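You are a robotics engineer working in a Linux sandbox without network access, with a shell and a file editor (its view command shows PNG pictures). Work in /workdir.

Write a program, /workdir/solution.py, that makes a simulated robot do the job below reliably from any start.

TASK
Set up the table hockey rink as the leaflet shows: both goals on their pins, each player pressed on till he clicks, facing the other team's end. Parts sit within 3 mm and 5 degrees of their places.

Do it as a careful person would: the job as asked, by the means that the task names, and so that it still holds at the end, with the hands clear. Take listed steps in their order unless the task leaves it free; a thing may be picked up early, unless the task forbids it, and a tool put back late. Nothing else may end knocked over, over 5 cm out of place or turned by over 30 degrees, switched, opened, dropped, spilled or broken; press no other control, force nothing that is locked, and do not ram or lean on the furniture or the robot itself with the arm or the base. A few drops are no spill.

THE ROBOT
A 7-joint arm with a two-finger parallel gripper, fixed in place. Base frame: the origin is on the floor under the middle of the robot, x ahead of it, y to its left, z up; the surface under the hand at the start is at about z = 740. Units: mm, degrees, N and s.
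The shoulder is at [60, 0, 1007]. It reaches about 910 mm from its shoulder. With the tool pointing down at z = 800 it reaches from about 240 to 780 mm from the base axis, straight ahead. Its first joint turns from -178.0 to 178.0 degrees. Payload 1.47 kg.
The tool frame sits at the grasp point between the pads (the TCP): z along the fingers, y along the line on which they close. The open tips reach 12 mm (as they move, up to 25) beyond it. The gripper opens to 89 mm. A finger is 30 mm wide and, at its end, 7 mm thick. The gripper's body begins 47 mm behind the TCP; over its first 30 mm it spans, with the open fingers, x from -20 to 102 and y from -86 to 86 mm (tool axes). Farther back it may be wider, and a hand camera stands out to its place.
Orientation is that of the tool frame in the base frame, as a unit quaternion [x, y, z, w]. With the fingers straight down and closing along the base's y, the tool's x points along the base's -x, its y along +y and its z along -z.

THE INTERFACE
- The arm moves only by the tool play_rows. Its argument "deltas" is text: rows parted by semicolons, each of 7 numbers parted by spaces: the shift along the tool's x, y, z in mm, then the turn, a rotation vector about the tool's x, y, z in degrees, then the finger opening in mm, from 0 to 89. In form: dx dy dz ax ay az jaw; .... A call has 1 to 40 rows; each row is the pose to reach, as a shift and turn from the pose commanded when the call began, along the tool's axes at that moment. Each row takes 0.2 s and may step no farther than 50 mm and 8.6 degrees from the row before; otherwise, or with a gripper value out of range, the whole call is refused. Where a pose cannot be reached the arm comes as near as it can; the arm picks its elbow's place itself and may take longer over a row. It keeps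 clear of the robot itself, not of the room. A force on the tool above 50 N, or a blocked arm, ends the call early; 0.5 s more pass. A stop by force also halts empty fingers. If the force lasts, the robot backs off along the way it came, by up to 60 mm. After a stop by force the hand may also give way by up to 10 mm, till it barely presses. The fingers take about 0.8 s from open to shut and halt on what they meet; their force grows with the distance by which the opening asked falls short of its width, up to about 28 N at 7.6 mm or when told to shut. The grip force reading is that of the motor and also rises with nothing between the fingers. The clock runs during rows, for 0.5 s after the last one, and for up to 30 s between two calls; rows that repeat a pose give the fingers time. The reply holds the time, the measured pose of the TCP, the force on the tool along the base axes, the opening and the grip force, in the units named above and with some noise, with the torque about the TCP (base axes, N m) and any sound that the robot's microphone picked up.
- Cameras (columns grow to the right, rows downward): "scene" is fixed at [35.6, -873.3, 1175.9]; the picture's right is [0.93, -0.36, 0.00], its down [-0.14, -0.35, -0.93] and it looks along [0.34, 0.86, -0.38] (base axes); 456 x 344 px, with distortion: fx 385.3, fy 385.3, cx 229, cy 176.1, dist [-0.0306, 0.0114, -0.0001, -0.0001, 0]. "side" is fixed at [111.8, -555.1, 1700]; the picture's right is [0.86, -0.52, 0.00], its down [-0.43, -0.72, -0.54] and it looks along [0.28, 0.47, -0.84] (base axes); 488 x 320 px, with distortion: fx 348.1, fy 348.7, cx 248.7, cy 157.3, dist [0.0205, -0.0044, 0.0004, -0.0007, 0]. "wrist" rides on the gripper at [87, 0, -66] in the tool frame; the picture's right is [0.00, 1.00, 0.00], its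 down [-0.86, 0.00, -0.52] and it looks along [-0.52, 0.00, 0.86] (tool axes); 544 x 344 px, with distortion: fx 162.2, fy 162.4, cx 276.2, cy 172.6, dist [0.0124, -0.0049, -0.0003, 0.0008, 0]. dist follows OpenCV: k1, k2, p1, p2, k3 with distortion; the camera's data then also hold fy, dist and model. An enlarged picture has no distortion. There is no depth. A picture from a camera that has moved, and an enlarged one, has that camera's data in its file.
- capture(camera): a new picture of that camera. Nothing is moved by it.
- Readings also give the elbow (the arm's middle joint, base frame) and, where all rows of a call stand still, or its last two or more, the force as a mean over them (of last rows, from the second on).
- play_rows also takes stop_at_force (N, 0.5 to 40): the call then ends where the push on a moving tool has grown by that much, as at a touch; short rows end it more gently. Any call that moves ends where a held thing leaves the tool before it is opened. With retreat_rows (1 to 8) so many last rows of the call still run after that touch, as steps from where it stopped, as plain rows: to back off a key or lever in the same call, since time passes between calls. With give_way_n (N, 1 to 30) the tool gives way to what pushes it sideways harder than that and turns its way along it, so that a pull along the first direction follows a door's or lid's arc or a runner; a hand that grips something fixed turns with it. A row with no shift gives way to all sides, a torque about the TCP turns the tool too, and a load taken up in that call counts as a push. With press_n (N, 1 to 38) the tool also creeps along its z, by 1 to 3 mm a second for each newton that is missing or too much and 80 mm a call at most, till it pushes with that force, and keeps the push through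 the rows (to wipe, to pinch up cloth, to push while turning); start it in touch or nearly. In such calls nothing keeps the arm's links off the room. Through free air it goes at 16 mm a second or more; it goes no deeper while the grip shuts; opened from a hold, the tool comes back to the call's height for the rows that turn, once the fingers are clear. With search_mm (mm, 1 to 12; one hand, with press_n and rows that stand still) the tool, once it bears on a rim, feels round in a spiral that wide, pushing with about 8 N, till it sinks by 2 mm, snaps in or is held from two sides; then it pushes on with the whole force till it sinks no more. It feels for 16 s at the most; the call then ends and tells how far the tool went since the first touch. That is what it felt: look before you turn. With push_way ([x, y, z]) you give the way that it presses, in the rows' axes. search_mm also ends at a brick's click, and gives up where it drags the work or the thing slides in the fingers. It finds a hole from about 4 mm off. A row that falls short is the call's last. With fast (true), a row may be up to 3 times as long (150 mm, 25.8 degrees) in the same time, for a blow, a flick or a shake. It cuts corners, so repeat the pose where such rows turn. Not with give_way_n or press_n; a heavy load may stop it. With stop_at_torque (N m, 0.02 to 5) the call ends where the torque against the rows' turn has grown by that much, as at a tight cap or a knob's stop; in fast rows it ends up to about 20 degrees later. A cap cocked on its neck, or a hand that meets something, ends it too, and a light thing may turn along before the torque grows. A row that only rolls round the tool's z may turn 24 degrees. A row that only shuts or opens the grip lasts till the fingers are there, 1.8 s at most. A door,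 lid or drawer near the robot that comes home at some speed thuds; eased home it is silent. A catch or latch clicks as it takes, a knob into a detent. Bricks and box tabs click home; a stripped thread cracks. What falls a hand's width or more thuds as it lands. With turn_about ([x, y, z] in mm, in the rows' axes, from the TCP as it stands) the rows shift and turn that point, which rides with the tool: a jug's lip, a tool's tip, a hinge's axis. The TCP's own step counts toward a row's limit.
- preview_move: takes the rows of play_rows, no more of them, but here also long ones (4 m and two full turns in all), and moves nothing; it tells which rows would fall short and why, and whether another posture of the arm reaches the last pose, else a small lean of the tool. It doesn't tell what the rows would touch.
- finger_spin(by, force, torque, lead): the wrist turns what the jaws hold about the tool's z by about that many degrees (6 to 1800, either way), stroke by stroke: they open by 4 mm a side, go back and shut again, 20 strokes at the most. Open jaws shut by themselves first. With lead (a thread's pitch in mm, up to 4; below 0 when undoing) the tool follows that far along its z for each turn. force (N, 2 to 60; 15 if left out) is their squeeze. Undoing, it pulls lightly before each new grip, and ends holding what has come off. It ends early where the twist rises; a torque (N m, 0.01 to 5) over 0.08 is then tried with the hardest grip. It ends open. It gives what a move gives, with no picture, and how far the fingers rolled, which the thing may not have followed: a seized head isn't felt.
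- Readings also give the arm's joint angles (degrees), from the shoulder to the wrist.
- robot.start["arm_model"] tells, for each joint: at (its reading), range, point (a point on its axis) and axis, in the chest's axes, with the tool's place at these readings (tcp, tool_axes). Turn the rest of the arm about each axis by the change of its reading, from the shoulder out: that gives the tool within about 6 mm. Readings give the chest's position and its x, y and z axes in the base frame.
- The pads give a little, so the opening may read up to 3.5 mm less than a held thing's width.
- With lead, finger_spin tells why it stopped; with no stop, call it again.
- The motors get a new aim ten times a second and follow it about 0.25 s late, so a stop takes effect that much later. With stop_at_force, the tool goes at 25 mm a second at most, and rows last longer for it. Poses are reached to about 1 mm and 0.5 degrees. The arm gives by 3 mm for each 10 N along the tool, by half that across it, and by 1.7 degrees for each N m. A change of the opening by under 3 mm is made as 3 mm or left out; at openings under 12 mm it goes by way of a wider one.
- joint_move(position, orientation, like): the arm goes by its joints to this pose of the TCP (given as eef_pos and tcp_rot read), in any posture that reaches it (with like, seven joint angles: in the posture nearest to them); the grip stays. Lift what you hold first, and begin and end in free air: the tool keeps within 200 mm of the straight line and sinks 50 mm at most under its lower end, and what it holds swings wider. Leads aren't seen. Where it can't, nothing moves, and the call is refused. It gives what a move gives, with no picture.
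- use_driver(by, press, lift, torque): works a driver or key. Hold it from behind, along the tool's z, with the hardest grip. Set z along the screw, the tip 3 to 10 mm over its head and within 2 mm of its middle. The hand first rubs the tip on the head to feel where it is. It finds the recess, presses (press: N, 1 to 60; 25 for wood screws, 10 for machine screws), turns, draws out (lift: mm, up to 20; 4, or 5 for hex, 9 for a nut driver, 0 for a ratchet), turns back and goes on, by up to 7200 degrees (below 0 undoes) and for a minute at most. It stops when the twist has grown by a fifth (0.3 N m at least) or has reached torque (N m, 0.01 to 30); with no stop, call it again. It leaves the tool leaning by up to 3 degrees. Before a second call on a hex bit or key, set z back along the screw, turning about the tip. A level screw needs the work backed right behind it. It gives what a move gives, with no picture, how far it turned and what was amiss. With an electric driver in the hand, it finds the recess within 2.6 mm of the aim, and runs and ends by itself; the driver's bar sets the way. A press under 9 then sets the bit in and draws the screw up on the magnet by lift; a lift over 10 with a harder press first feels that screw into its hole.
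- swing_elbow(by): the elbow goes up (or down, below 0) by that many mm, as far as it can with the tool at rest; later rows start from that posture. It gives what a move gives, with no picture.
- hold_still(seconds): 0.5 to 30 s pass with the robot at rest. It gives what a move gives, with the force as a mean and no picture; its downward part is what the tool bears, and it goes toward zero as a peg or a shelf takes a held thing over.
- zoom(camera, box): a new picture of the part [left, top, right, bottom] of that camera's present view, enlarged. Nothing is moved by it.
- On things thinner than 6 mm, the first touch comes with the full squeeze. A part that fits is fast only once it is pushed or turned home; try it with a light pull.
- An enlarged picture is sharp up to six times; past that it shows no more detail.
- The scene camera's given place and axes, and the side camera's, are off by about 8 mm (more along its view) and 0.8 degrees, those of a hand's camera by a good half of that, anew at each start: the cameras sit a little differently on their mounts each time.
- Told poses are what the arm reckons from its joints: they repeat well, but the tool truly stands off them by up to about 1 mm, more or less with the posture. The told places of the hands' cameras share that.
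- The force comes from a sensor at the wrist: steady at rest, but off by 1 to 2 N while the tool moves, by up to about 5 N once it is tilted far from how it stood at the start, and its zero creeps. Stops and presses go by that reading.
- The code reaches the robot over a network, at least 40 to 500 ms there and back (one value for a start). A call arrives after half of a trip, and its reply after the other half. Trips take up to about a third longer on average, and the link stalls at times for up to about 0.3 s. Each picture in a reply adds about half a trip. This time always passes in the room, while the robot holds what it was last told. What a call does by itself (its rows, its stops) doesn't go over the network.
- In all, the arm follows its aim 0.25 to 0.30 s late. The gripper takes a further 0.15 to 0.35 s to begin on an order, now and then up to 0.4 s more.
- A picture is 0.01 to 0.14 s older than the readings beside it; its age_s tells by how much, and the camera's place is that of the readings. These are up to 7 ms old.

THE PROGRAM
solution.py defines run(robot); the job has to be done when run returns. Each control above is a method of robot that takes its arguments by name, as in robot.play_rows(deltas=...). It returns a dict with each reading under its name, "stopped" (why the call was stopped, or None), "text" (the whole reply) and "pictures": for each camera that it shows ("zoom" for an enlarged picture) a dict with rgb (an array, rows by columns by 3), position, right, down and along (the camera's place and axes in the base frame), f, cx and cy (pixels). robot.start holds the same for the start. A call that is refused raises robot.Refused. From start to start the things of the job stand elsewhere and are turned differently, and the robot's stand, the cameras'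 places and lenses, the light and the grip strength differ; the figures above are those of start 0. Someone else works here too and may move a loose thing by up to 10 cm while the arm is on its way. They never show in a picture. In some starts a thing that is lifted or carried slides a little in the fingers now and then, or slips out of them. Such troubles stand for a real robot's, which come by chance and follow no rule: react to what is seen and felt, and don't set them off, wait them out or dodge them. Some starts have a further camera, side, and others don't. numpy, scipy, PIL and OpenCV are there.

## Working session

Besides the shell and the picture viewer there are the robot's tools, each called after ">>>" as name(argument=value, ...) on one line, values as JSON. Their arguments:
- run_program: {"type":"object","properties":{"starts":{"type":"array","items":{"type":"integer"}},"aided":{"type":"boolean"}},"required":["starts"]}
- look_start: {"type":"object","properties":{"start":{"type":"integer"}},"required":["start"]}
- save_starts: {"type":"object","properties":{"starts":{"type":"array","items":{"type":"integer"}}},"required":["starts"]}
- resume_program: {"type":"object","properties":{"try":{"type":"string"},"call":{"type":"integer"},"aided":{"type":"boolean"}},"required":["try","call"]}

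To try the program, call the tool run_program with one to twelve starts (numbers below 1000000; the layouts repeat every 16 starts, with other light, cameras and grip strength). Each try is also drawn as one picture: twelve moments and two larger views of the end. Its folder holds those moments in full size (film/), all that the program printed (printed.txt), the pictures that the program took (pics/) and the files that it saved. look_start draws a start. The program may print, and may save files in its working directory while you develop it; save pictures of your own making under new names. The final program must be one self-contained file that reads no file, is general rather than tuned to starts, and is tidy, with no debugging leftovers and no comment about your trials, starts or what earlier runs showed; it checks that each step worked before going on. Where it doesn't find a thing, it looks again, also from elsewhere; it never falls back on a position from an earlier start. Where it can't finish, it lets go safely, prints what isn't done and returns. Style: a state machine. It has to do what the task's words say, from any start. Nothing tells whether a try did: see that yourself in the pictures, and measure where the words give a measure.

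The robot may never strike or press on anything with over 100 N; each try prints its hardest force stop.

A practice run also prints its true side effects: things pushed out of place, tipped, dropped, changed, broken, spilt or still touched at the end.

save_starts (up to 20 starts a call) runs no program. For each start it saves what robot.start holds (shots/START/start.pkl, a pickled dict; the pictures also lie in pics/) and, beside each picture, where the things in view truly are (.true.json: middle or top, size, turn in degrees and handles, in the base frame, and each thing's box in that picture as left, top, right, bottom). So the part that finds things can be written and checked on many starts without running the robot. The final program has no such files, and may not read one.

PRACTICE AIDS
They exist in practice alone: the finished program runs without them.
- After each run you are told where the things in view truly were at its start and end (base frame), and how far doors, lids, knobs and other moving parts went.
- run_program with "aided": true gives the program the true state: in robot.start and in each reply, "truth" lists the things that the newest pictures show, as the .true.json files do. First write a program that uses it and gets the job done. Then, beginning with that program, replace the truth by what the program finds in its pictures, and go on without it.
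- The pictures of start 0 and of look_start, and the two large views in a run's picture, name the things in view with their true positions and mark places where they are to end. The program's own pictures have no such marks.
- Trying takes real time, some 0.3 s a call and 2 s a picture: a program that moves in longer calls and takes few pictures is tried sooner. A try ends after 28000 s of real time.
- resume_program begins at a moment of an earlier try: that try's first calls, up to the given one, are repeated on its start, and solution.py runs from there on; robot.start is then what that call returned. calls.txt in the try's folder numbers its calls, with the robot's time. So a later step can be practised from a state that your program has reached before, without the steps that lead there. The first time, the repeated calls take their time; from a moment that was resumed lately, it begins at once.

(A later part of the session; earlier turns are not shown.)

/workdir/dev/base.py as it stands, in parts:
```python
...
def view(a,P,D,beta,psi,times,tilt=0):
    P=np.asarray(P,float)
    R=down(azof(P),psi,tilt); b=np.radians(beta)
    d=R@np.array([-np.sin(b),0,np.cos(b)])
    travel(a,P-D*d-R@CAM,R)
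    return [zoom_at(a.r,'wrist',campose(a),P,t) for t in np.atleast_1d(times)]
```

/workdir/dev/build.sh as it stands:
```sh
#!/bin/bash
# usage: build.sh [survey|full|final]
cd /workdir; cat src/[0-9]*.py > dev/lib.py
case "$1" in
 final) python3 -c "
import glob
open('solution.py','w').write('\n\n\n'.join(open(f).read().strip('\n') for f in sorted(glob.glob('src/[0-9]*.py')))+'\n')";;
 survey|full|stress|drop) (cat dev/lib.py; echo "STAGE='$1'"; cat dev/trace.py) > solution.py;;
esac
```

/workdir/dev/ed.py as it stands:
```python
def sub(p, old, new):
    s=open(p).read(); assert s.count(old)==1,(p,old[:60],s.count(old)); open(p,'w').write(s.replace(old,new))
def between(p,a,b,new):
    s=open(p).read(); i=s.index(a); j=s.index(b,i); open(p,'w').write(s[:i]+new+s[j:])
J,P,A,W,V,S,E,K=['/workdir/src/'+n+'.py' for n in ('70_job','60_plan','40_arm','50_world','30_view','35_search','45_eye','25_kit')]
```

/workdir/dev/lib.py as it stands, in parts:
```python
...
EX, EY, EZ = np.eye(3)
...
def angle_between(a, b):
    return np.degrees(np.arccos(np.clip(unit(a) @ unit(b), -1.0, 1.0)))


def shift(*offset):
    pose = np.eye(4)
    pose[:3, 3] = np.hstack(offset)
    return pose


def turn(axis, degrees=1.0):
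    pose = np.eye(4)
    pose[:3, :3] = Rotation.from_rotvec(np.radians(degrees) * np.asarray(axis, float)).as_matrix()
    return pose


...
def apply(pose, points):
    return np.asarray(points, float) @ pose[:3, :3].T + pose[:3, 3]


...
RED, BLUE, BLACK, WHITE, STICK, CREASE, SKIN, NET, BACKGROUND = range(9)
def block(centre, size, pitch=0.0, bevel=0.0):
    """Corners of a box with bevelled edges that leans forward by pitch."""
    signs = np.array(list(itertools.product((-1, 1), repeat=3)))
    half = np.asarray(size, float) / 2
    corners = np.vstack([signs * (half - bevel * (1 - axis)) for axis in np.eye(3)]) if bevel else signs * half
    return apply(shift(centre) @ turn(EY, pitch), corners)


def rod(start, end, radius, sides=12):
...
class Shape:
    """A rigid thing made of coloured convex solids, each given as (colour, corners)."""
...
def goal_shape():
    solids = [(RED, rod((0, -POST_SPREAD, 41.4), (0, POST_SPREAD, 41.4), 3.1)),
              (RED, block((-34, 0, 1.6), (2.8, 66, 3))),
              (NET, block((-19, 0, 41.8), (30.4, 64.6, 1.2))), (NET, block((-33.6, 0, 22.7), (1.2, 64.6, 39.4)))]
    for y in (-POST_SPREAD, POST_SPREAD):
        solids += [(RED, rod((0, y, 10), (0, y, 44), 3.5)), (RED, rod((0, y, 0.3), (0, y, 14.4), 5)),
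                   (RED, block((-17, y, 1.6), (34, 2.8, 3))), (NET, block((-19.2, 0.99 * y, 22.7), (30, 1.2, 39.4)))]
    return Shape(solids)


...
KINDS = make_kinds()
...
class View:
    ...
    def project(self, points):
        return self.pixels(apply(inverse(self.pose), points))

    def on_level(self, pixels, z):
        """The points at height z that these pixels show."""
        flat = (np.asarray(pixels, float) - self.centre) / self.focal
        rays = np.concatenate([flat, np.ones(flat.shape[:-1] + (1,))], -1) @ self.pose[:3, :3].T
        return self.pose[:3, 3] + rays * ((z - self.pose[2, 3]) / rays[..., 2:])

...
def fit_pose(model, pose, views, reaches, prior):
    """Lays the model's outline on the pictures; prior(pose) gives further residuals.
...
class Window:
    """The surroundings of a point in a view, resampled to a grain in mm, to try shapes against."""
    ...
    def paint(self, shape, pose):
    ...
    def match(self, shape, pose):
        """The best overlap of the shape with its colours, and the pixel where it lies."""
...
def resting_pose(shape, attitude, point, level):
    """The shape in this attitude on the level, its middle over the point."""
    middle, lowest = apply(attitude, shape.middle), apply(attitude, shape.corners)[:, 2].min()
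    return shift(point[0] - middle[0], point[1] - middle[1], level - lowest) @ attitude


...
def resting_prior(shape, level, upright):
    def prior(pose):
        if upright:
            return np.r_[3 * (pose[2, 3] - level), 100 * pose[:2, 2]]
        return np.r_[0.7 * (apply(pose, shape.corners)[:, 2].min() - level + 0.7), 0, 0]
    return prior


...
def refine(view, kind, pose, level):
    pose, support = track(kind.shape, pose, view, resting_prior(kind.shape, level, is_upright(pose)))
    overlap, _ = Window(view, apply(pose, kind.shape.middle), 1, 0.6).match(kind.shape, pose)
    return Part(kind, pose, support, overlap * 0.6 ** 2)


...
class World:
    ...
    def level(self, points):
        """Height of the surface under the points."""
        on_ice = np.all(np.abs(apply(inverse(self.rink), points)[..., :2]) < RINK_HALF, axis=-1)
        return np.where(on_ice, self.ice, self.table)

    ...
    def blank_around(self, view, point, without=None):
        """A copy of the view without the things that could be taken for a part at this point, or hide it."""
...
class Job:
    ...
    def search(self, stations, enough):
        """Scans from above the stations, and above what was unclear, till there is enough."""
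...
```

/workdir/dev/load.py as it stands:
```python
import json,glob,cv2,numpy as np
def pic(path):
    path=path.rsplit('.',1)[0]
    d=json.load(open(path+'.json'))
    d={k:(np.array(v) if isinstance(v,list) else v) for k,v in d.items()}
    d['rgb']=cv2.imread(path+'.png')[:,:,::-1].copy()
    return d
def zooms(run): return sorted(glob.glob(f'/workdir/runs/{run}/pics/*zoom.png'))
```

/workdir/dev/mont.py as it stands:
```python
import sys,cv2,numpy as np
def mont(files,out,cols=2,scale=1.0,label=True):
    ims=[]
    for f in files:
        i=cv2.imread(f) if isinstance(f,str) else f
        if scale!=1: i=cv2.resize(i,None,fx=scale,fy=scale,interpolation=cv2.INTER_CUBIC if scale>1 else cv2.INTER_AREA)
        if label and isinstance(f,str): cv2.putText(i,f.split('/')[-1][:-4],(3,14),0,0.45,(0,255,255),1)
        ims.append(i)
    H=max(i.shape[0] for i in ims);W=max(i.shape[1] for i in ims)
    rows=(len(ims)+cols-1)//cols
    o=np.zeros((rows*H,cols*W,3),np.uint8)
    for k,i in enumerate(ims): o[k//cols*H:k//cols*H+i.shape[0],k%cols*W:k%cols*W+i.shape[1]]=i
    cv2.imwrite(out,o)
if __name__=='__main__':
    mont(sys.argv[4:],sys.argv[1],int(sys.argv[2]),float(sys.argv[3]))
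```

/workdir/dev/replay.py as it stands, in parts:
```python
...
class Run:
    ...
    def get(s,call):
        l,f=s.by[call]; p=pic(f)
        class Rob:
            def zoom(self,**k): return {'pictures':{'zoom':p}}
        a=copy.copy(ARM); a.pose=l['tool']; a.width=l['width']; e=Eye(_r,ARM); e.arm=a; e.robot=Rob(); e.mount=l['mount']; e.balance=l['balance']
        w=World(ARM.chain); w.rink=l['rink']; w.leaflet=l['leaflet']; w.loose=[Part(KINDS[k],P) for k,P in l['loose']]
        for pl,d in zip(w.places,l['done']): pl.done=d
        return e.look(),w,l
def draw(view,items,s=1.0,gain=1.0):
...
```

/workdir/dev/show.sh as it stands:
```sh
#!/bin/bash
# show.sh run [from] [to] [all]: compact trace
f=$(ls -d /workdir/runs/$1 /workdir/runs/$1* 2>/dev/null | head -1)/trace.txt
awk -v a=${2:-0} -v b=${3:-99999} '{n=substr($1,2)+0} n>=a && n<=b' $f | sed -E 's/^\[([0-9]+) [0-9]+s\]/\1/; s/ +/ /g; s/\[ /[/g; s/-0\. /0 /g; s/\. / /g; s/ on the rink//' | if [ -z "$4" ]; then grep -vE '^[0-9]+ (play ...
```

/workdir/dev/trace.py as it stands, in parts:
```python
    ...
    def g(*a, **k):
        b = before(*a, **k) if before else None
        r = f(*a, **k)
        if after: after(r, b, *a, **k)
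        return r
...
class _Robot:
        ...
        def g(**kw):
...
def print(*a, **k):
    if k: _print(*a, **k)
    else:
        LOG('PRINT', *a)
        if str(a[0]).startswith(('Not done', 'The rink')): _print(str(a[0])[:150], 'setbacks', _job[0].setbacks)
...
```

```bash
cd /workdir; dev/show.sh 019_start1 0 400 | sed -n '/FORCED/,$p' | grep -v "scan\|== choose\|trial lift\|PRINT" | cut -c1-175 | head -70
```

```text
48 FORCED drop goal [624.1 -271.6 867.4]
50 SETBACK in carry_to_pins the part has slipped out
50 == recover
55 identify [674.9 -346 755 ] goal [674.7 -360.5 761.3] up[-0.0, 0.05, -1.0] x[-0.1, 0.99, 0.05] s0.76 o2271 OK 1.5s
55 == approach goal at (-180, 0) bring nearer tw145 lean15 op48 c8.8
58 look_again True [1.5 -0.6 0 -0.1 0 -0.1]
59 == take goal at (-180, 0) bring nearer tw145 lean15 op48 c8.8
65 load 0.77 [-0.2 0 0.1 0 -0.6 -0.5] w 37.5
65 == set_down
68 fit fit_rink [-0.9 -0.7 0 0 0 0.1] 0.53
69 load 0.75 [-0.8 0.4 0.2 -3.5 -1.8 1.2] w 37.5
72 play_ [489.8 -19.7 817.8] w 37.5 F [-0.2 0.1 0.9] q [-17, 5, 11, 141, 22, 31, 80] TOUCH 
74 == approach goal at (180, -0) seat tw168 lean0 op89 c0.0
77 look_again True [-1.2 1.2 0 0 0.3 -0.2]
78 == take goal at (180, -0) seat tw168 lean0 op89 c0.0
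84 load 0.86 [0.2 1.1 -0.2 0.1 -0.7 0.4] w 65.9
84 == carry_to_pins
86 fit fit_rink [-0.3 -0.4 0 0 0 0 ] 0.53
87 load 0.9 [-0.5 -1 0 -0.9 0.2 -0.6] w 65.9
87 == seat
89 load 0.82 [0.3 0.2 0.3 0.7 0 0.5] w 65.9
89 fit aim [-0.5 -0.4 0 0 0 0 ] 0.86
89 aim [0.5 0.4 0 0 0 0 ] held [-0.5 -0.1 23.3 0.8 -0.1 -0.6]
91 play_ [562.1 -187.4 818.7] w 65.9 F [-0.2 -0.2 0.7] q [-24, 24, 4, 112, -1, 45, -108] TOUCH 
91 == press_in_grip
99 == inspect
100 fit inspect [-0.4 -0.2 -0.6 -0.1 0 0.2] 0.86
100 == approach goal at (-180, 0) bring nearer tw36 lean0 op52 c8.0
102 look_again True [0 -0.3 -0.7 1.2 0.6 0 ]
103 == take goal at (-180, 0) bring nearer tw37 lean0 op52 c8.0
108 SETBACK in take the fingers are empty
108 == recover
113 identify [669.8 -324.1 755 ] goal [673 -347.4 765.6] up[-0.07, 0.05, -1.0] x[0.1, -0.99, -0.05] s0.45 o1067 OK 1.6s
113 == approach goal at (-180, 0) bring nearer tw-145 lean0 op48 c8.0
115 look_again False [0 0 0 0 0 0.]
118 identify [667.8 -326 755 ] goal [671.6 -341.7 763.3] up[0.0, -0.0, 1.0] x[-0.09, 1.0, 0.0] s0.41 o1604 OK 1.5s
118 == approach goal at (-180, 0) seat tw125 lean0 op89 c0.0
120 look_again False [0 0 0 0 0 0.]
123 identify [667.9 -325.9 755 ] goal [673.6 -341.3 763.3] up[0.0, -0.0, 1.0] x[-0.06, 1.0, 0.0] s0.36 o1604 NO 1.5s
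125 identify [667.9 -325 755 ] goal [674.9 -341.8 763.3] up[0.0, 0.0, 1.0] x[-0.09, 1.0, -0.0] s0.47 o1589 OK 1.5s
125 == approach goal at (-180, 0) seat tw-55 lean0 op89 c1.0
127 look_again False [0 0 0 0 0 0.]
130 identify [668.2 -325.2 755 ] goal [671.6 -341.1 763.3] up[0.0, -0.0, 1.0] x[-0.08, 1.0, 0.0] s0.37 o1647 NO 1.5s
131 identify [675.1 -362.1 755 ] goal [673.4 -339.4 761.8] up[-0.0, 0.06, -1.0] x[-0.09, 0.99, 0.06] s0.72 o1646 OK 1.5s
131 SETBACK in choose no goal can be taken
131 == recover
135 == approach goal at (-180, 0) bring nearer tw34 lean0 op52 c8.0
137 look_again True [-0.6 0.1 -0.2 1.5 0.1 -0.2]
138 == take goal at (-180, 0) bring nearer tw35 lean0 op52 c8.0
141 SETBACK in take the fingers are empty
141 == recover
146 identify [668.8 -304.5 755 ] goal [671 -328 766.1] up[-0.09, 0.04, -1.0] x[0.1, -0.99, -0.05] s0.48 o1065 OK 1.5s
146 == approach goal at (-180, 0) bring nearer tw-146 lean0 op48 c8.0
148 look_again False [0 0 0 0 0 0.]
151 identify [666.2 -305.5 755 ] goal [670.4 -322.9 763.3] up[0.0, -0.0, 1.0] x[-0.1, 1.0, 0.0] s0.41 o1589 OK 1.5s
151 == approach goal at (-180, 0) seat tw124 lean0 op89 c0.0
153 look_again False [0 0 0 0 0 0.]
156 identify [666.9 -306.2 755 ] goal [669.9 -322.4 763.3] up[0.0, -0.0, 1.0] x[-0.08, 1.0, 0.0] s0.35 o1629 NO 1.6s
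156 == finish
157 cpu 57
```

```bash
cd /workdir; cat dev/tid.py; dev/show.sh 019_start11 0 400 | sed -n '/FORCED/,$p' | grep -v "scan\|== choose\|trial lift\|PRINT\|fit fit_rink\|== carry\|== recover\|fit aim" | cut -c1-150 | head -48; nproc
```

```text
"""Re-runs recognise on all identify pictures of a batch."""
from replay import *
import re,time
from multiprocessing import Pool
def one(d):
    r=Run(os.path.basename(d)); out=[]
    for m in list(re.finditer(r'\[(\d+) \d+s\] identify \[(.*?)\] (.*?) \[(.*?)\] up\[(.*?)\] x\[(.*?)\] s([\d.]+) o(-?\d+) (\w+)',open(d+'/trace.txt').read()))[:18]:
        v,w,l=r.get(int(m[1])); p=np.array(m[2].split(),float); col=BLUE if 'blue' in m[3] else RED
        part=recognise(w.blank_around(v,p),[k for k in KINDS.values() if k.colour==col],p,float(w.level(p)),30)
        dist=np.linalg.norm(part.middle-np.array(m[4].split(),float)); dx=angle_between(part.pose[:3,0],eval(m[6]))
        same=part.kind.name==m[3] and dist<4 and dx<12 and part.trusted==(m[9]=='OK')
        out.append((same,part.kind.name,part.support,part.overlap,part.trusted))
        if not same: print(d[-7:],m[1],'was',m[3],m[7],m[8],m[9],'now',part.kind.name,f'{part.support:.2f} {part.overlap:.0f}',part.trusted,f'd{dist:.0f} a{dx:.0f}',flush=True)
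    return out
if __name__=='__main__':
    o=sum(Pool(4).map(one,sorted(glob.glob(f'/workdir/runs/{sys.argv[1]}*'))),[])
    print(len(o),sum(x[0] for x in o))
    for k in KINDS: print(k,np.percentile([x[2] for x in o if x[1]==k and x[4]],[0,10,50]).round(2).tolist(),np.percentile([x[3] for x in o if x[1]==k and x[4]],[0,10,50]))
77 FORCED drop goal [523.8 1.4 971 ]
79 SETBACK in set_down the part has slipped out
84 identify [590.4 -38.7 788.7] goal [559 -23.7 796.9] up[-0.0, 0.0, 1.0] x[0.9, 0.44, 0.0] s0.17 o986 NO 1.5s
85 identify [570.7 0.6 788.7] goal [554.5 -29.5 801.2] up[-0.8, -0.59, -0.11] x[-0.03, 0.23, -0.97] s0.44 o1246 OK 1.5s
85 == approach goal at (-180, 0) stand up tw-139 lean28 op88 c0.5
87 look_again False [0 0 0 0 0 0.]
90 identify [588.4 -37.2 788.7] goal [565.4 -39.4 810.4] up[-0.04, 1.0, -0.06] x[0.98, 0.05, 0.21] s0.39 o668 NO 1.5s
91 identify [542.8 17.8 788.7] goal [548.6 -17.2 798.7] up[-0.78, -0.58, 0.23] x[-0.19, -0.14, -0.97] s0.66 o1553 OK 1.6s
91 == approach goal at (-180, 0) bring nearer tw-44 lean0 op72 c9.0
93 look_again True [0 -2.6 4.3 0 -8.5 -2.4]
96 look_again False [0 0 0 0 0 0.]
100 identify [541.9 14.9 788.7] goal [548.5 -17.3 799.2] up[-0.78, -0.57, 0.25] x[-0.21, -0.15, -0.97] s0.70 o1635 OK 1.6s
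100 == approach goal at (-180, 0) bring nearer tw-44 lean0 op72 c9.0
102 look_again True [0.2 -2.9 3.4 0.1 -7 -1.7]
105 look_again False [0 0 0 0 0 0.]
109 identify [542.4 14.8 788.7] goal [555.8 -14.2 797 ] up[0.0, 0.0, 1.0] x[0.8, 0.6, -0.0] s0.49 o1316 OK 1.6s
110 identify [534.1 -37.6 788.7] goal [547.4 -41.4 797 ] up[-0.0, -0.0, 1.0] x[0.57, 0.82, 0.0] s0.33 o598 NO 1.5s
110 == approach goal at (-180, 0) bring nearer tw-84 lean60 op72 c15.9
112 look_again False [0 0 0 0 0 0.]
115 identify [541.7 14.8 788.7] goal [557.2 -13.8 797 ] up[0.0, 0.0, 1.0] x[0.81, 0.59, -0.0] s0.43 o1325 OK 1.5s
115 == approach goal at (-180, 0) bring nearer tw-85 lean60 op72 c15.9
117 look_again True [0 0 0 0 0 0.]
118 == take goal at (-180, 0) bring nearer tw-85 lean60 op72 c15.9
124 load 0.11 [0 0 0 0 0 0.] w 9.6
124 == set_down
128 load 0.17 [0 0 0 0 0 0.] w 9.6
130 play_ [589.3 98.3 837.8] w 9.6 F [0.1 -0.1 0 ] q [4, 49, 38, 90, -72, 103, 146] TOUCH 
132 == approach goal at (-180, 0) seat tw-2 lean0 op89 c0.0
135 look_again False [0 0 0 0 0 0.]
138 identify [643 93 788.7] goal [611.5 82.1 796.9] up[0.0, -0.0, 1.0] x[0.02, 1.0, 0.0] s0.39 o1732 NO 1.6s
139 identify [571.2 85.9 788.7] goal [606 82.3 796.9] up[-0.0, 0.0, 1.0] x[0.04, 1.0, -0.0] s0.50 o1431 OK 1.5s
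139 == approach goal at (-180, 0) seat tw80 lean0 op89 c0.0
141 look_again False [0 0 0 0 0 0.]
144 identify [640.6 91.9 788.7] goal [612.1 84.3 797 ] up[0.0, -0.0, 1.0] x[0.02, 1.0, 0.0] s0.62 o1761 OK 1.5s
144 == approach goal at (-180, 0) seat tw-99 lean0 op89 c1.0
146 look_again False [0 0 0 0 0 0.]
149 identify [639.6 92.6 788.7] goal [609.1 84.5 797 ] up[-0.0, -0.0, 1.0] x[0.01, 1.0, 0.0] s0.66 o1776 OK 1.5s
149 == approach goal at (-180, 0) seat tw81 lean0 op89 c0.0
151 look_again True [0 0 0 0 0 0.]
152 == take goal at (-180, 0) seat tw81 lean0 op89 c0.0
158 load 0.45 [1.5 -1.5 27.8 -4.3 -16.9 11.4] w 74.4
163 load 0.71 [11.4 0.6 -2.7 1.6 -19.2 1.5] w 74.4
163 == seat
165 load 0.76 [1.1 1.6 -1.3 1.3 -0.6 1 ] w 74.4
165 aim [-0.2 -0.1 0 0 0 0 ] held [-0.5 0.8 24 1.6 1 0 ]
167 == press_in_grip
174 == inspect
175 fit inspect [-3.1 2.5 0.5 0 0 -0.2] 0.65
2
```

```bash
cd /workdir/dev; cat > t_a.py <<'EOF'
from replay import *
r=Run('019_start11'); ims=[]
for c in (85,91,109,139,149,175):
    v,w,l=r.get(c); ims.append(cv2.resize(draw(v,[]),(408,258)))
cv2.imwrite('/workdir/v/a.png',np.vstack([np.hstack(ims[:3]),np.hstack(ims[3:])]))
EOF
python3 t_a.py
```

```text
(no output)
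```

View /workdir/v/a.png

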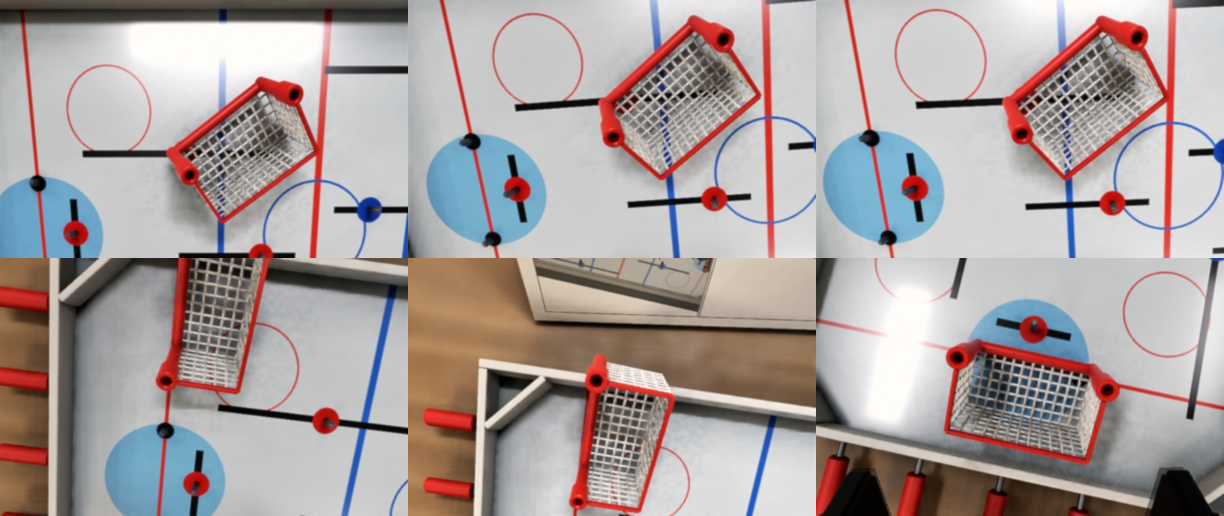

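```bash
cd /workdir/dev; cat > t_b.py <<'EOF'
from replay import *
import re,time,lib
def guesses_of(view,kind,point,level,radius):
    window = Window(view, np.r_[point[:2], level + 15], radius, 1.5)
    out=[]
    for ai,att in enumerate(kind.attitudes):
        poses=[resting_pose(kind.shape, turn(EZ, yaw) @ att, point, level) for yaw in range(0, 360, 15)]
        m=[window.match(kind.shape,p) for p in poses]; o=np.array([x[0] for x in m])
        for i in np.flatnonzero((o>=np.roll(o,1))&(o>np.roll(o,-1))):
            out.append((o[i],ai,15*i,shift(view.on_level(m[i][1], level + 15) - window.point) @ poses[i]))
    return sorted(out,key=lambda g:-g[0])
for name,calls in (('019_start11',(85,91,109,139,149)),('019_start1',(113,118,125))):
  r=Run(name); txt=open(r.dir+'/trace.txt').read()
  for c in calls:
    m=re.search(r'\[%d \d+s\] identify \[(.*?)\]'%c,txt); p=np.array(m[1].split(),float)
    v,w,l=r.get(c); v=w.blank_around(v,p); lv=float(w.level(p))
    t=time.time(); res=[]
    for k,(o,ai,yaw,pose) in enumerate(guesses_of(v,KINDS['goal'],p,lv,30)[:14]):
        part=refine(v,KINDS['goal'],pose,lv); res.append((part.merit,f'#{k} att{ai} y{yaw} o{o:.0f} s{part.support:.2f} ov{part.overlap:.0f} up{part.pose[:3,2].round(2).tolist()}'))
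    print(name,c,f'{time.time()-t:.1f}s',[x[1] for x in sorted(res,reverse=True)[:3]])
EOF
python3 t_b.py
```

```text
019_start11 85 1.0s ['#1 att1 y30 o554 s0.67 ov1439 up[0.8, 0.59, -0.05]', '#0 att1 y210 o706 s0.44 ov1242 up[-0.8, -0.59, -0.11]', '#5 att3 y210 o477 s0.44 ov1186 up[0.77, 0.61, -0.19]']
019_start11 91 1.0s ['#0 att1 y210 o442 s0.62 ov1442 up[-0.78, -0.58, 0.23]', '#8 att5 y105 o125 s0.29 ov1100 up[-0.82, -0.57, -0.01]', '#11 att2 y225 o113 s0.42 ov654 up[-0.06, 0.06, -1.0]']
019_start11 109 1.0s ['#4 att1 y30 o400 s0.69 ov1034 up[0.77, 0.57, 0.3]', '#0 att0 y45 o497 s0.49 ov1316 up[0.0, 0.0, 1.0]', '#9 att4 y45 o304 s0.42 ov996 up[0.62, -0.76, -0.2]']
019_start11 139 1.0s ['#1 att1 y270 o599 s0.69 ov1270 up[-0.02, -1.0, -0.09]', '#0 att0 y90 o713 s0.49 ov1435 up[-0.0, 0.0, 1.0]', '#7 att3 y270 o223 s0.46 ov1037 up[0.04, 0.98, 0.19]']
019_start11 149 1.0s ['#0 att0 y90 o729 s0.65 ov1776 up[-0.0, -0.0, 1.0]', '#2 att1 y75 o489 s0.51 ov1213 up[0.12, 0.97, 0.19]', '#6 att2 y270 o271 s0.42 ov1560 up[0.21, 0.1, -0.97]']
019_start1 113 1.0s ['#3 att2 y270 o357 s0.72 ov1542 up[-0.01, 0.06, -1.0]', '#2 att2 y90 o363 s0.46 ov1055 up[-0.07, 0.05, -1.0]', '#0 att0 y90 o560 s0.28 ov1435 up[-0.0, 0.0, 1.0]']
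019_start1 118 1.0s ['#7 att2 y270 o378 s0.72 ov1642 up[-0.0, 0.06, -1.0]', '#0 att0 y90 o691 s0.41 ov1604 up[0.0, -0.0, 1.0]', '#8 att3 y270 o301 s0.46 ov958 up[-0.11, 0.98, 0.15]']
019_start1 125 1.0s ['#7 att2 y270 o376 s0.72 ov1678 up[-0.0, 0.06, -1.0]', '#0 att0 y90 o703 s0.41 ov1612 up[0.0, -0.0, 1.0]', '#8 att3 y270 o362 s0.42 ov1022 up[-0.08, 0.99, 0.1]']
```

```bash
cd /workdir/dev; cat > t_a.py <<'EOF'
from replay import *
import re
ims=[]
r=Run('019_start1'); v,w,l=r.get(100); ims.append(draw(v,[])); v,w,l=r.get(118); ims.append(draw(v,[]))
r=Run('019_start11')
for c in (175,91):
    v,w,l=r.get(c); ims.append(draw(v,[]))
cv2.imwrite('/workdir/v/a.png',np.vstack([np.hstack(ims[:2]),np.hstack(ims[2:])]))
EOF
python3 t_a.py; cat ../runs/019_start11/result* 2>/dev/null | grep -i goal | head; ls ../runs/019_start11
```

```text
calls.txt
end.pkl
film
film.png
looks.pkl
pics
printed.txt
solution.py
start.pkl
trace.txt
```

View /workdir/v/a.png

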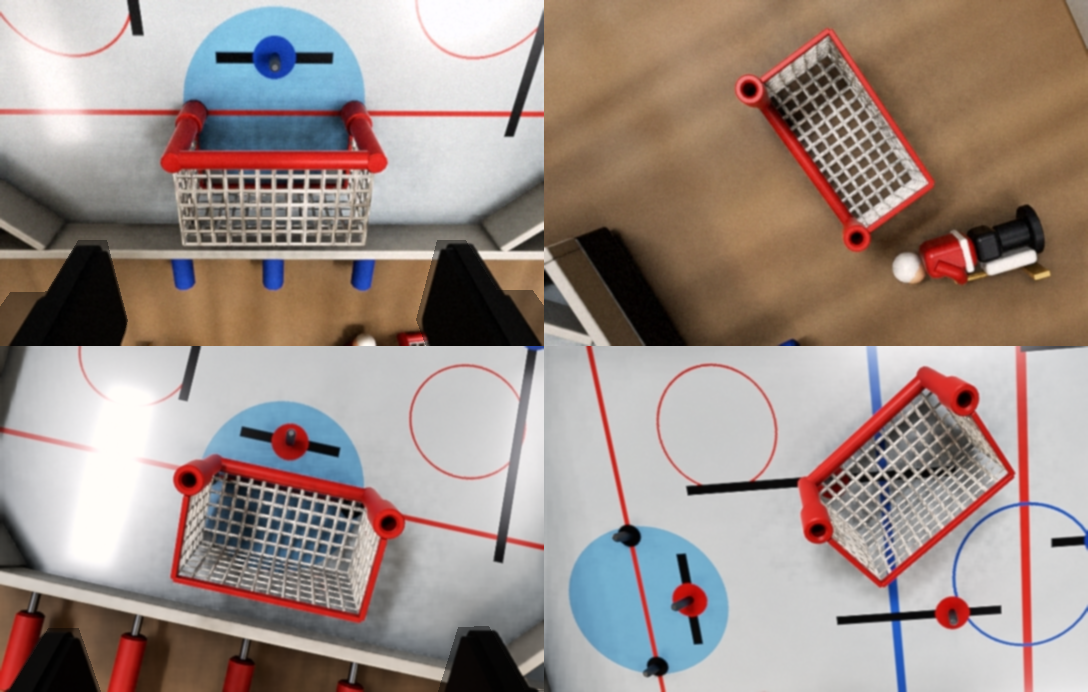

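```bash
cd /workdir/dev; python3 - <<'EOF'
from ed import *
sub(K,'''                   (RED, block((-17, y, 1.6), (34, 2.8, 3))), (NET,''','''                   (BLACK, rod((0, y, 0.1), (0, y, 1), 2.7)),
                   (RED, block((-17, y, 1.6), (34, 2.8, 3))), (NET,''')
EOF
./build.sh drop; cat > t_b.py <<'EOF'
from replay import *
import re,time,lib
base=KINDS['goal'].attitudes
def guesses_of(view,kind,point,level,radius,atts):
    window = Window(view, np.r_[point[:2], level + 15], radius, 1.5)
    out=[]
    for ai,att in enumerate(atts):
        poses=[resting_pose(kind.shape, turn(EZ, yaw) @ att, point, level) for yaw in range(0, 360, 15)]
        m=[window.match(kind.shape,p) for p in poses]; o=np.array([x[0] for x in m])
        for i in np.argsort(-o*((o>=np.roll(o,1))&(o>np.roll(o,-1))))[:2]:
            out.append((o[i],ai,15*i,shift(view.on_level(m[i][1], level + 15) - window.point) @ poses[i]))
    return sorted(out,key=lambda g:-g[0])
tilts=[np.eye(4)]+[turn(ax,a) for ax in (EX,EY) for a in (-18,18)]
atts=[t@b for b in base for t in tilts]
for name,calls in (('019_start11',(85,91,109,139,149)),('019_start1',(113,118,125))):
  r=Run(name); txt=open(r.dir+'/trace.txt').read()
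  for c in calls:
    m=re.search(r'\[%d \d+s\] identify \[(.*?)\]'%c,txt); p=np.array(m[1].split(),float)
    v,w,l=r.get(c); v=w.blank_around(v,p); lv=float(w.level(p))
    t=time.time(); res=[]
    for k,(o,ai,yaw,pose) in enumerate(guesses_of(v,KINDS['goal'],p,lv,30,atts)):
        part=refine(v,KINDS['goal'],pose,lv); res.append((part.merit,f'#{k} a{ai} y{yaw} o{o:.0f} s{part.support:.2f} ov{part.overlap:.0f} up{part.pose[:3,2].round(2).tolist()}'))
    print(name[4:],c,f'{time.time()-t:.1f}s',[x[1] for x in sorted(res,reverse=True)[:3]])
EOF
python3 t_b.py
```

```text
start11 85 4.3s ['#33 a14 y210 o386 s0.68 ov1757 up[0.37, 0.27, -0.89]', '#5 a8 y30 o680 s0.76 ov1446 up[0.76, 0.6, 0.26]', '#12 a5 y30 o554 s0.66 ov1435 up[0.8, 0.59, -0.05]']
start11 91 4.4s ['#30 a14 y225 o158 s0.69 ov1825 up[0.37, 0.27, -0.89]', '#6 a4 y30 o442 s0.62 ov1539 up[0.31, 0.2, 0.93]', '#8 a8 y30 o424 s0.64 ov1378 up[0.77, 0.57, 0.28]']
start11 109 4.3s ['#36 a14 y225 o233 s0.68 ov1915 up[0.37, 0.27, -0.89]', '#14 a7 y210 o457 s0.74 ov1587 up[-0.78, -0.57, 0.26]', '#12 a1 y30 o462 s0.55 ov1453 up[-0.09, 0.44, 0.89]']
start11 139 4.3s ['#5 a5 y270 o599 s0.69 ov1270 up[-0.02, -1.0, -0.09]', '#27 a11 y270 o297 s0.66 ov1140 up[0.3, 0.09, -0.95]', '#1 a0 y90 o713 s0.49 ov1435 up[-0.0, 0.0, 1.0]']
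start11 149 4.3s ['#0 a0 y90 o729 s0.65 ov1776 up[-0.0, -0.0, 1.0]', '#2 a2 y90 o721 s0.63 ov1832 up[0.35, -0.1, 0.93]', '#4 a3 y90 o657 s0.63 ov1800 up[0.02, -0.12, 0.99]']
start1 113 4.4s ['#23 a11 y270 o237 s0.70 ov1459 up[-0.03, 0.06, -1.0]', '#9 a14 y270 o333 s0.67 ov1472 up[-0.01, 0.06, -1.0]', '#8 a10 y270 o344 s0.67 ov1470 up[-0.0, 0.06, -1.0]']
start1 118 4.5s ['#17 a10 y270 o358 s0.67 ov1561 up[-0.0, 0.06, -1.0]', '#11 a14 y270 o404 s0.67 ov1555 up[-0.0, 0.06, -1.0]', '#19 a11 y270 o337 s0.66 ov1555 up[-0.0, 0.06, -1.0]']
start1 125 4.5s ['#27 a11 y270 o335 s0.68 ov1584 up[-0.0, 0.06, -1.0]', '#28 a12 y270 o333 s0.68 ov1582 up[0.02, 0.07, -1.0]', '#32 a6 y90 o308 s0.93 ov960 up[-0.11, 0.99, 0.08]']
```

```bash
cd /workdir/dev; cat > t_c.py <<'EOF'
exec(open('t_b.py').read().split("for name,calls")[0])
G=KINDS['goal']; ims=[]
def red(v,pose):
    W=Window(v,apply(pose,G.shape.middle),1,0.6); lab=W.paint(G.shape,pose); m=W.merits[RED][1:-1,1:-1]
    return (m[lab==RED].sum()*.36, (lab==RED).sum()*.36, ((m>0)&(lab!=RED)).sum()*.36)
for name,calls in (('019_start11',(91,109,139,149)),('019_start1',(118,125))):
  r=Run(name); txt=open(r.dir+'/trace.txt').read()
  for c in calls:
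    m=re.search(r'\[%d \d+s\] identify \[(.*?)\]'%c,txt); p=np.array(m[1].split(),float)
    v,w,l=r.get(c); v=w.blank_around(v,p); lv=float(w.level(p))
    parts=sorted((refine(v,G,pose,lv) for *_,pose in guesses_of(v,G,p,lv,30,atts)),key=lambda q:-q.merit)
    print(name[4:],c)
    seen=[]
    for q in parts:
        if all(angle_between(q.pose[:3,2],s)>12 for s in seen) and len(seen)<4:
            seen.append(q.pose[:3,2]); print('    ',f's{q.support:.2f} ov{q.overlap:.0f} up{q.pose[:3,2].round(2).tolist()}',np.round(red(v,q.pose)))
    if c in (91,118,149): 
        im=draw(v,[(G.shape,parts[0].pose)],2); cx,cy=(2*v.project(parts[0].middle)).astype(int); cx=np.clip(cx,220,868); cy=np.clip(cy,220,468); ims.append(im[cy-220:cy+220,cx-220:cx+220])
cv2.imwrite('/workdir/v/a.png',np.hstack(ims))
EOF
python3 t_c.py
```

```text
start11 91Traceback (most recent call last):
  File "/workdir/dev/t_c.py", line 16, in <module>
    seen.append(q.pose[:3,2]); print('    ',f's{q.support:.2f} ov{q.overlap:.0f} up{q.pose[:3,2].round(2).tolist()}',np.round(red(v,q.pose)))
                                                                                                                              ~~~^^^^^^^^^^
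  File "/workdir/dev/t_c.py", line 5, in red
    return (m[lab==RED].sum()*.36, (lab==RED).sum()*.36, ((m>0)&(lab!=RED)).sum()*.36)
            ~^^^^^^^^^^
IndexError: boolean index did not match indexed array along axis 0; size of axis is 169 but size of corresponding boolean axis is 167
```

View /workdir/v/a.png

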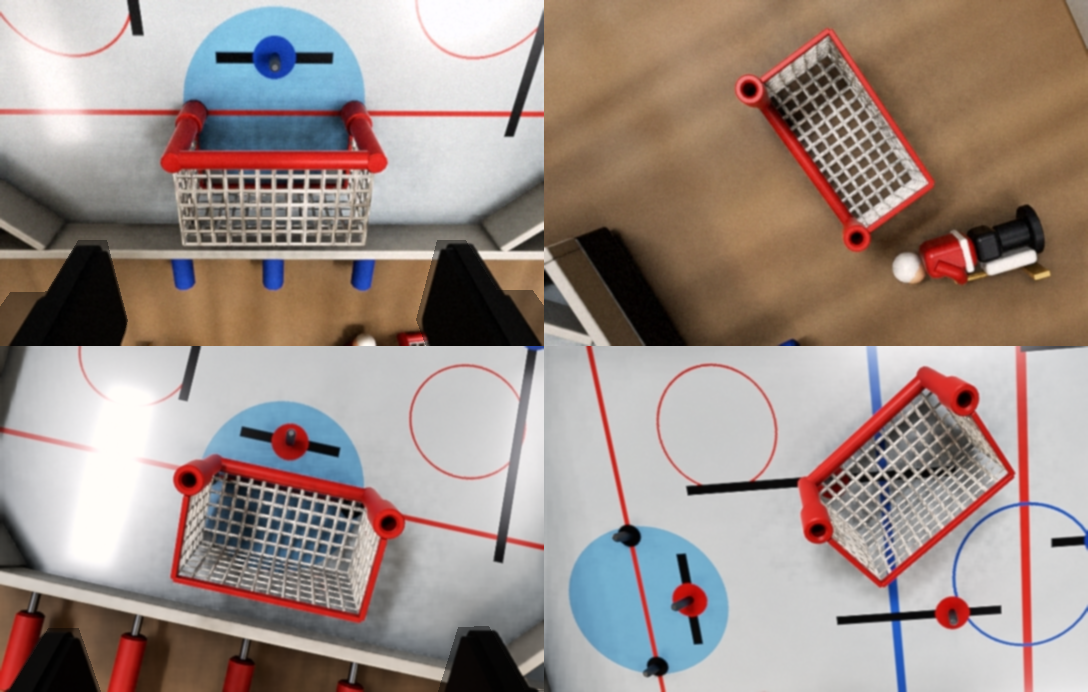

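```bash
cd /workdir/dev; sed -i 's/Window(v,apply(pose,G.shape.middle),1,0.6)/Window(v,apply(pose,G.shape.middle),0,0.6)/; s/\[1:-1,1:-1\]//' t_c.py; python3 t_c.py
```

```text
start11 91
     s0.69 ov1825 up[0.37, 0.27, -0.89] [ 587. 1303.  409.]
     s0.62 ov1539 up[0.31, 0.2, 0.93] [229. 634. 743.]
     s0.64 ov1378 up[0.77, 0.57, 0.28] [149. 431. 875.]
     s0.62 ov1442 up[-0.78, -0.58, 0.23] [178. 446. 891.]
start11 109
     s0.68 ov1915 up[0.37, 0.27, -0.89] [ 631. 1289.  373.]
     s0.74 ov1587 up[-0.78, -0.57, 0.26] [ 233.  435. 1158.]
     s0.55 ov1453 up[-0.09, 0.44, 0.89] [290. 794. 703.]
     s0.47 ov1480 up[0.77, 0.56, -0.31] [ 116. 1549.  590.]
start11 139
     s0.69 ov1270 up[-0.02, -1.0, -0.09] [217. 349. 441.]
     s0.66 ov1140 up[0.3, 0.09, -0.95] [ 315. 1089.   50.]
     s0.49 ov1435 up[-0.0, 0.0, 1.0] [273. 597. 303.]
     s0.43 ov1387 up[0.05, -0.23, 0.97] [256. 669. 253.]
start11 149
     s0.65 ov1776 up[-0.0, -0.0, 1.0] [450. 597. 516.]
     s0.63 ov1832 up[0.35, -0.1, 0.93] [448. 678. 356.]
     s0.61 ov1674 up[0.38, 0.08, -0.92] [ 546. 1155.   79.]
     s0.70 ov1311 up[0.12, 0.99, 0.03] [ 44. 282. 876.]
start1 118
     s0.67 ov1561 up[-0.0, 0.06, -1.0] [ 452. 1043.   58.]
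     s0.52 ov1478 up[-0.17, -0.05, 0.99] [251. 597. 342.]
     s0.49 ov1509 up[0.13, -0.12, 0.98] [286. 596. 345.]
     s0.63 ov985 up[-0.09, 0.99, 0.06] [106. 265. 635.]
start1 125
     s0.68 ov1584 up[-0.0, 0.06, -1.0] [ 454. 1075.   55.]
     s0.93 ov960 up[-0.11, 0.99, 0.08] [ 65. 339. 619.]
     s0.55 ov1540 up[0.16, -0.08, 0.98] [312. 606. 324.]
     s0.54 ov1476 up[-0.19, 0.03, 0.98] [266. 603. 329.]
```

View /workdir/v/a.png

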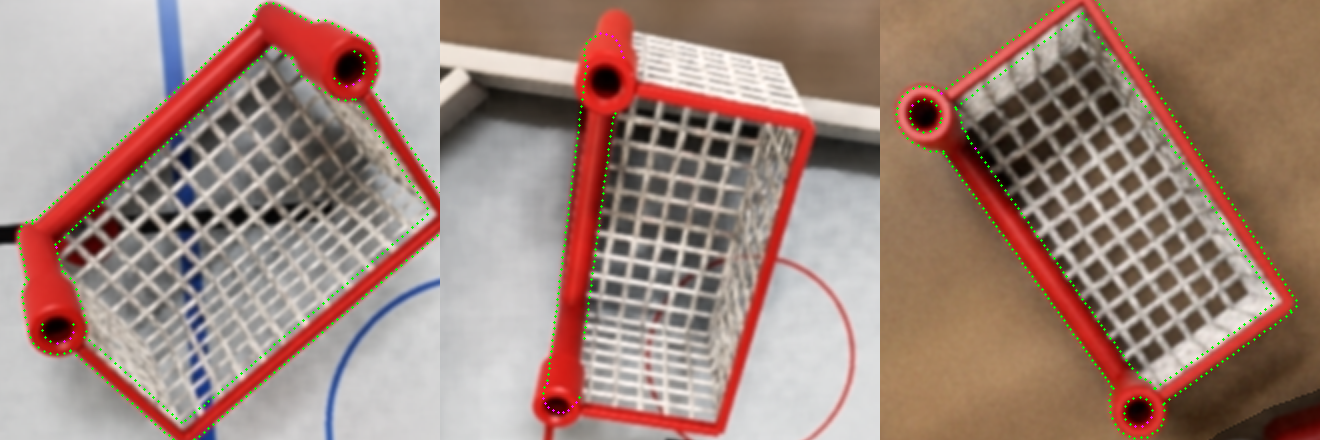

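```bash
cd /workdir/dev; cat > t_d.py <<'EOF'
exec(open('t_b.py').read().split("for name,calls")[0])
G=KINDS['goal']; data=[]
for name,calls in (('019_start11',(85,91,109,149)),('019_start1',(55,118,125))):
  r=Run(name); txt=open(r.dir+'/trace.txt').read()
  for c in calls:
    m=re.search(r'\[%d \d+s\] identify \[(.*?)\]'%c,txt); p=np.array(m[1].split(),float)
    v,w,l=r.get(c); v=w.blank_around(v,p); lv=float(w.level(p))
    q=max((refine(v,G,pose,lv) for *_,pose in guesses_of(v,G,p,lv,30,atts[10:15])),key=lambda q:q.merit); data.append((v,q.pose,lv))
def shape(r,z,xb,ys,hole):
    solids = [(RED, rod((0, -32, 41.4), (0, 32, 41.4), 3.1)), (RED, rod((xb, -ys-r, z), (xb, ys+r, z), r, 8)),
              (NET, block((-19, 0, 41.8), (30.4, 64.6, 1.2))), (NET, block((-33.6, 0, 22.7), (1.2, 64.6, 39.4)))]
    for y in (-32, 32):
        solids += [(RED, rod((0, y, 10), (0, y, 44), 3.5)), (RED, rod((0, y, 0.3), (0, y, 14.4), 5)),(BLACK, rod((0, y, 0.1), (0, y, 1), hole)),
                   (RED, rod((0, y*ys/32, z), (xb, y*ys/32, z), r, 8)), (NET, block((-19.2, 0.99 * y, 22.7), (30, 1.2, 39.4)))]
    return Shape(solids)
def score(x,show=False):
    s=shape(*x); o=[fit_pose(s,P,[v],(1.5,1,0.8),resting_prior(s,lv,False))[1] for v,P,lv in data]
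    if show: print(np.round(x,2).tolist(),np.round(o,2).tolist())
    return np.mean(o)
x=np.array([1.4,1.5,-34,32,2.5]); best=score(x,True)
for step in (0.4,0.2):
  for rep in range(2):
    for i in range(5):
        for d in (-step,step):
            y=x.copy(); y[i]+=d; s=score(y)
            if s>best: best,x=s,y
score(x,True)
EOF
python3 t_d.py
```

```text
[1.4, 1.5, -34.0, 32.0, 2.5] [0.9, 0.92, 0.88, 0.84, 0.93, 0.9, 0.89]
[1.2, 1.3, -34.0, 32.0, 1.9] [0.97, 0.95, 0.94, 0.86, 0.98, 0.97, 0.96]
```

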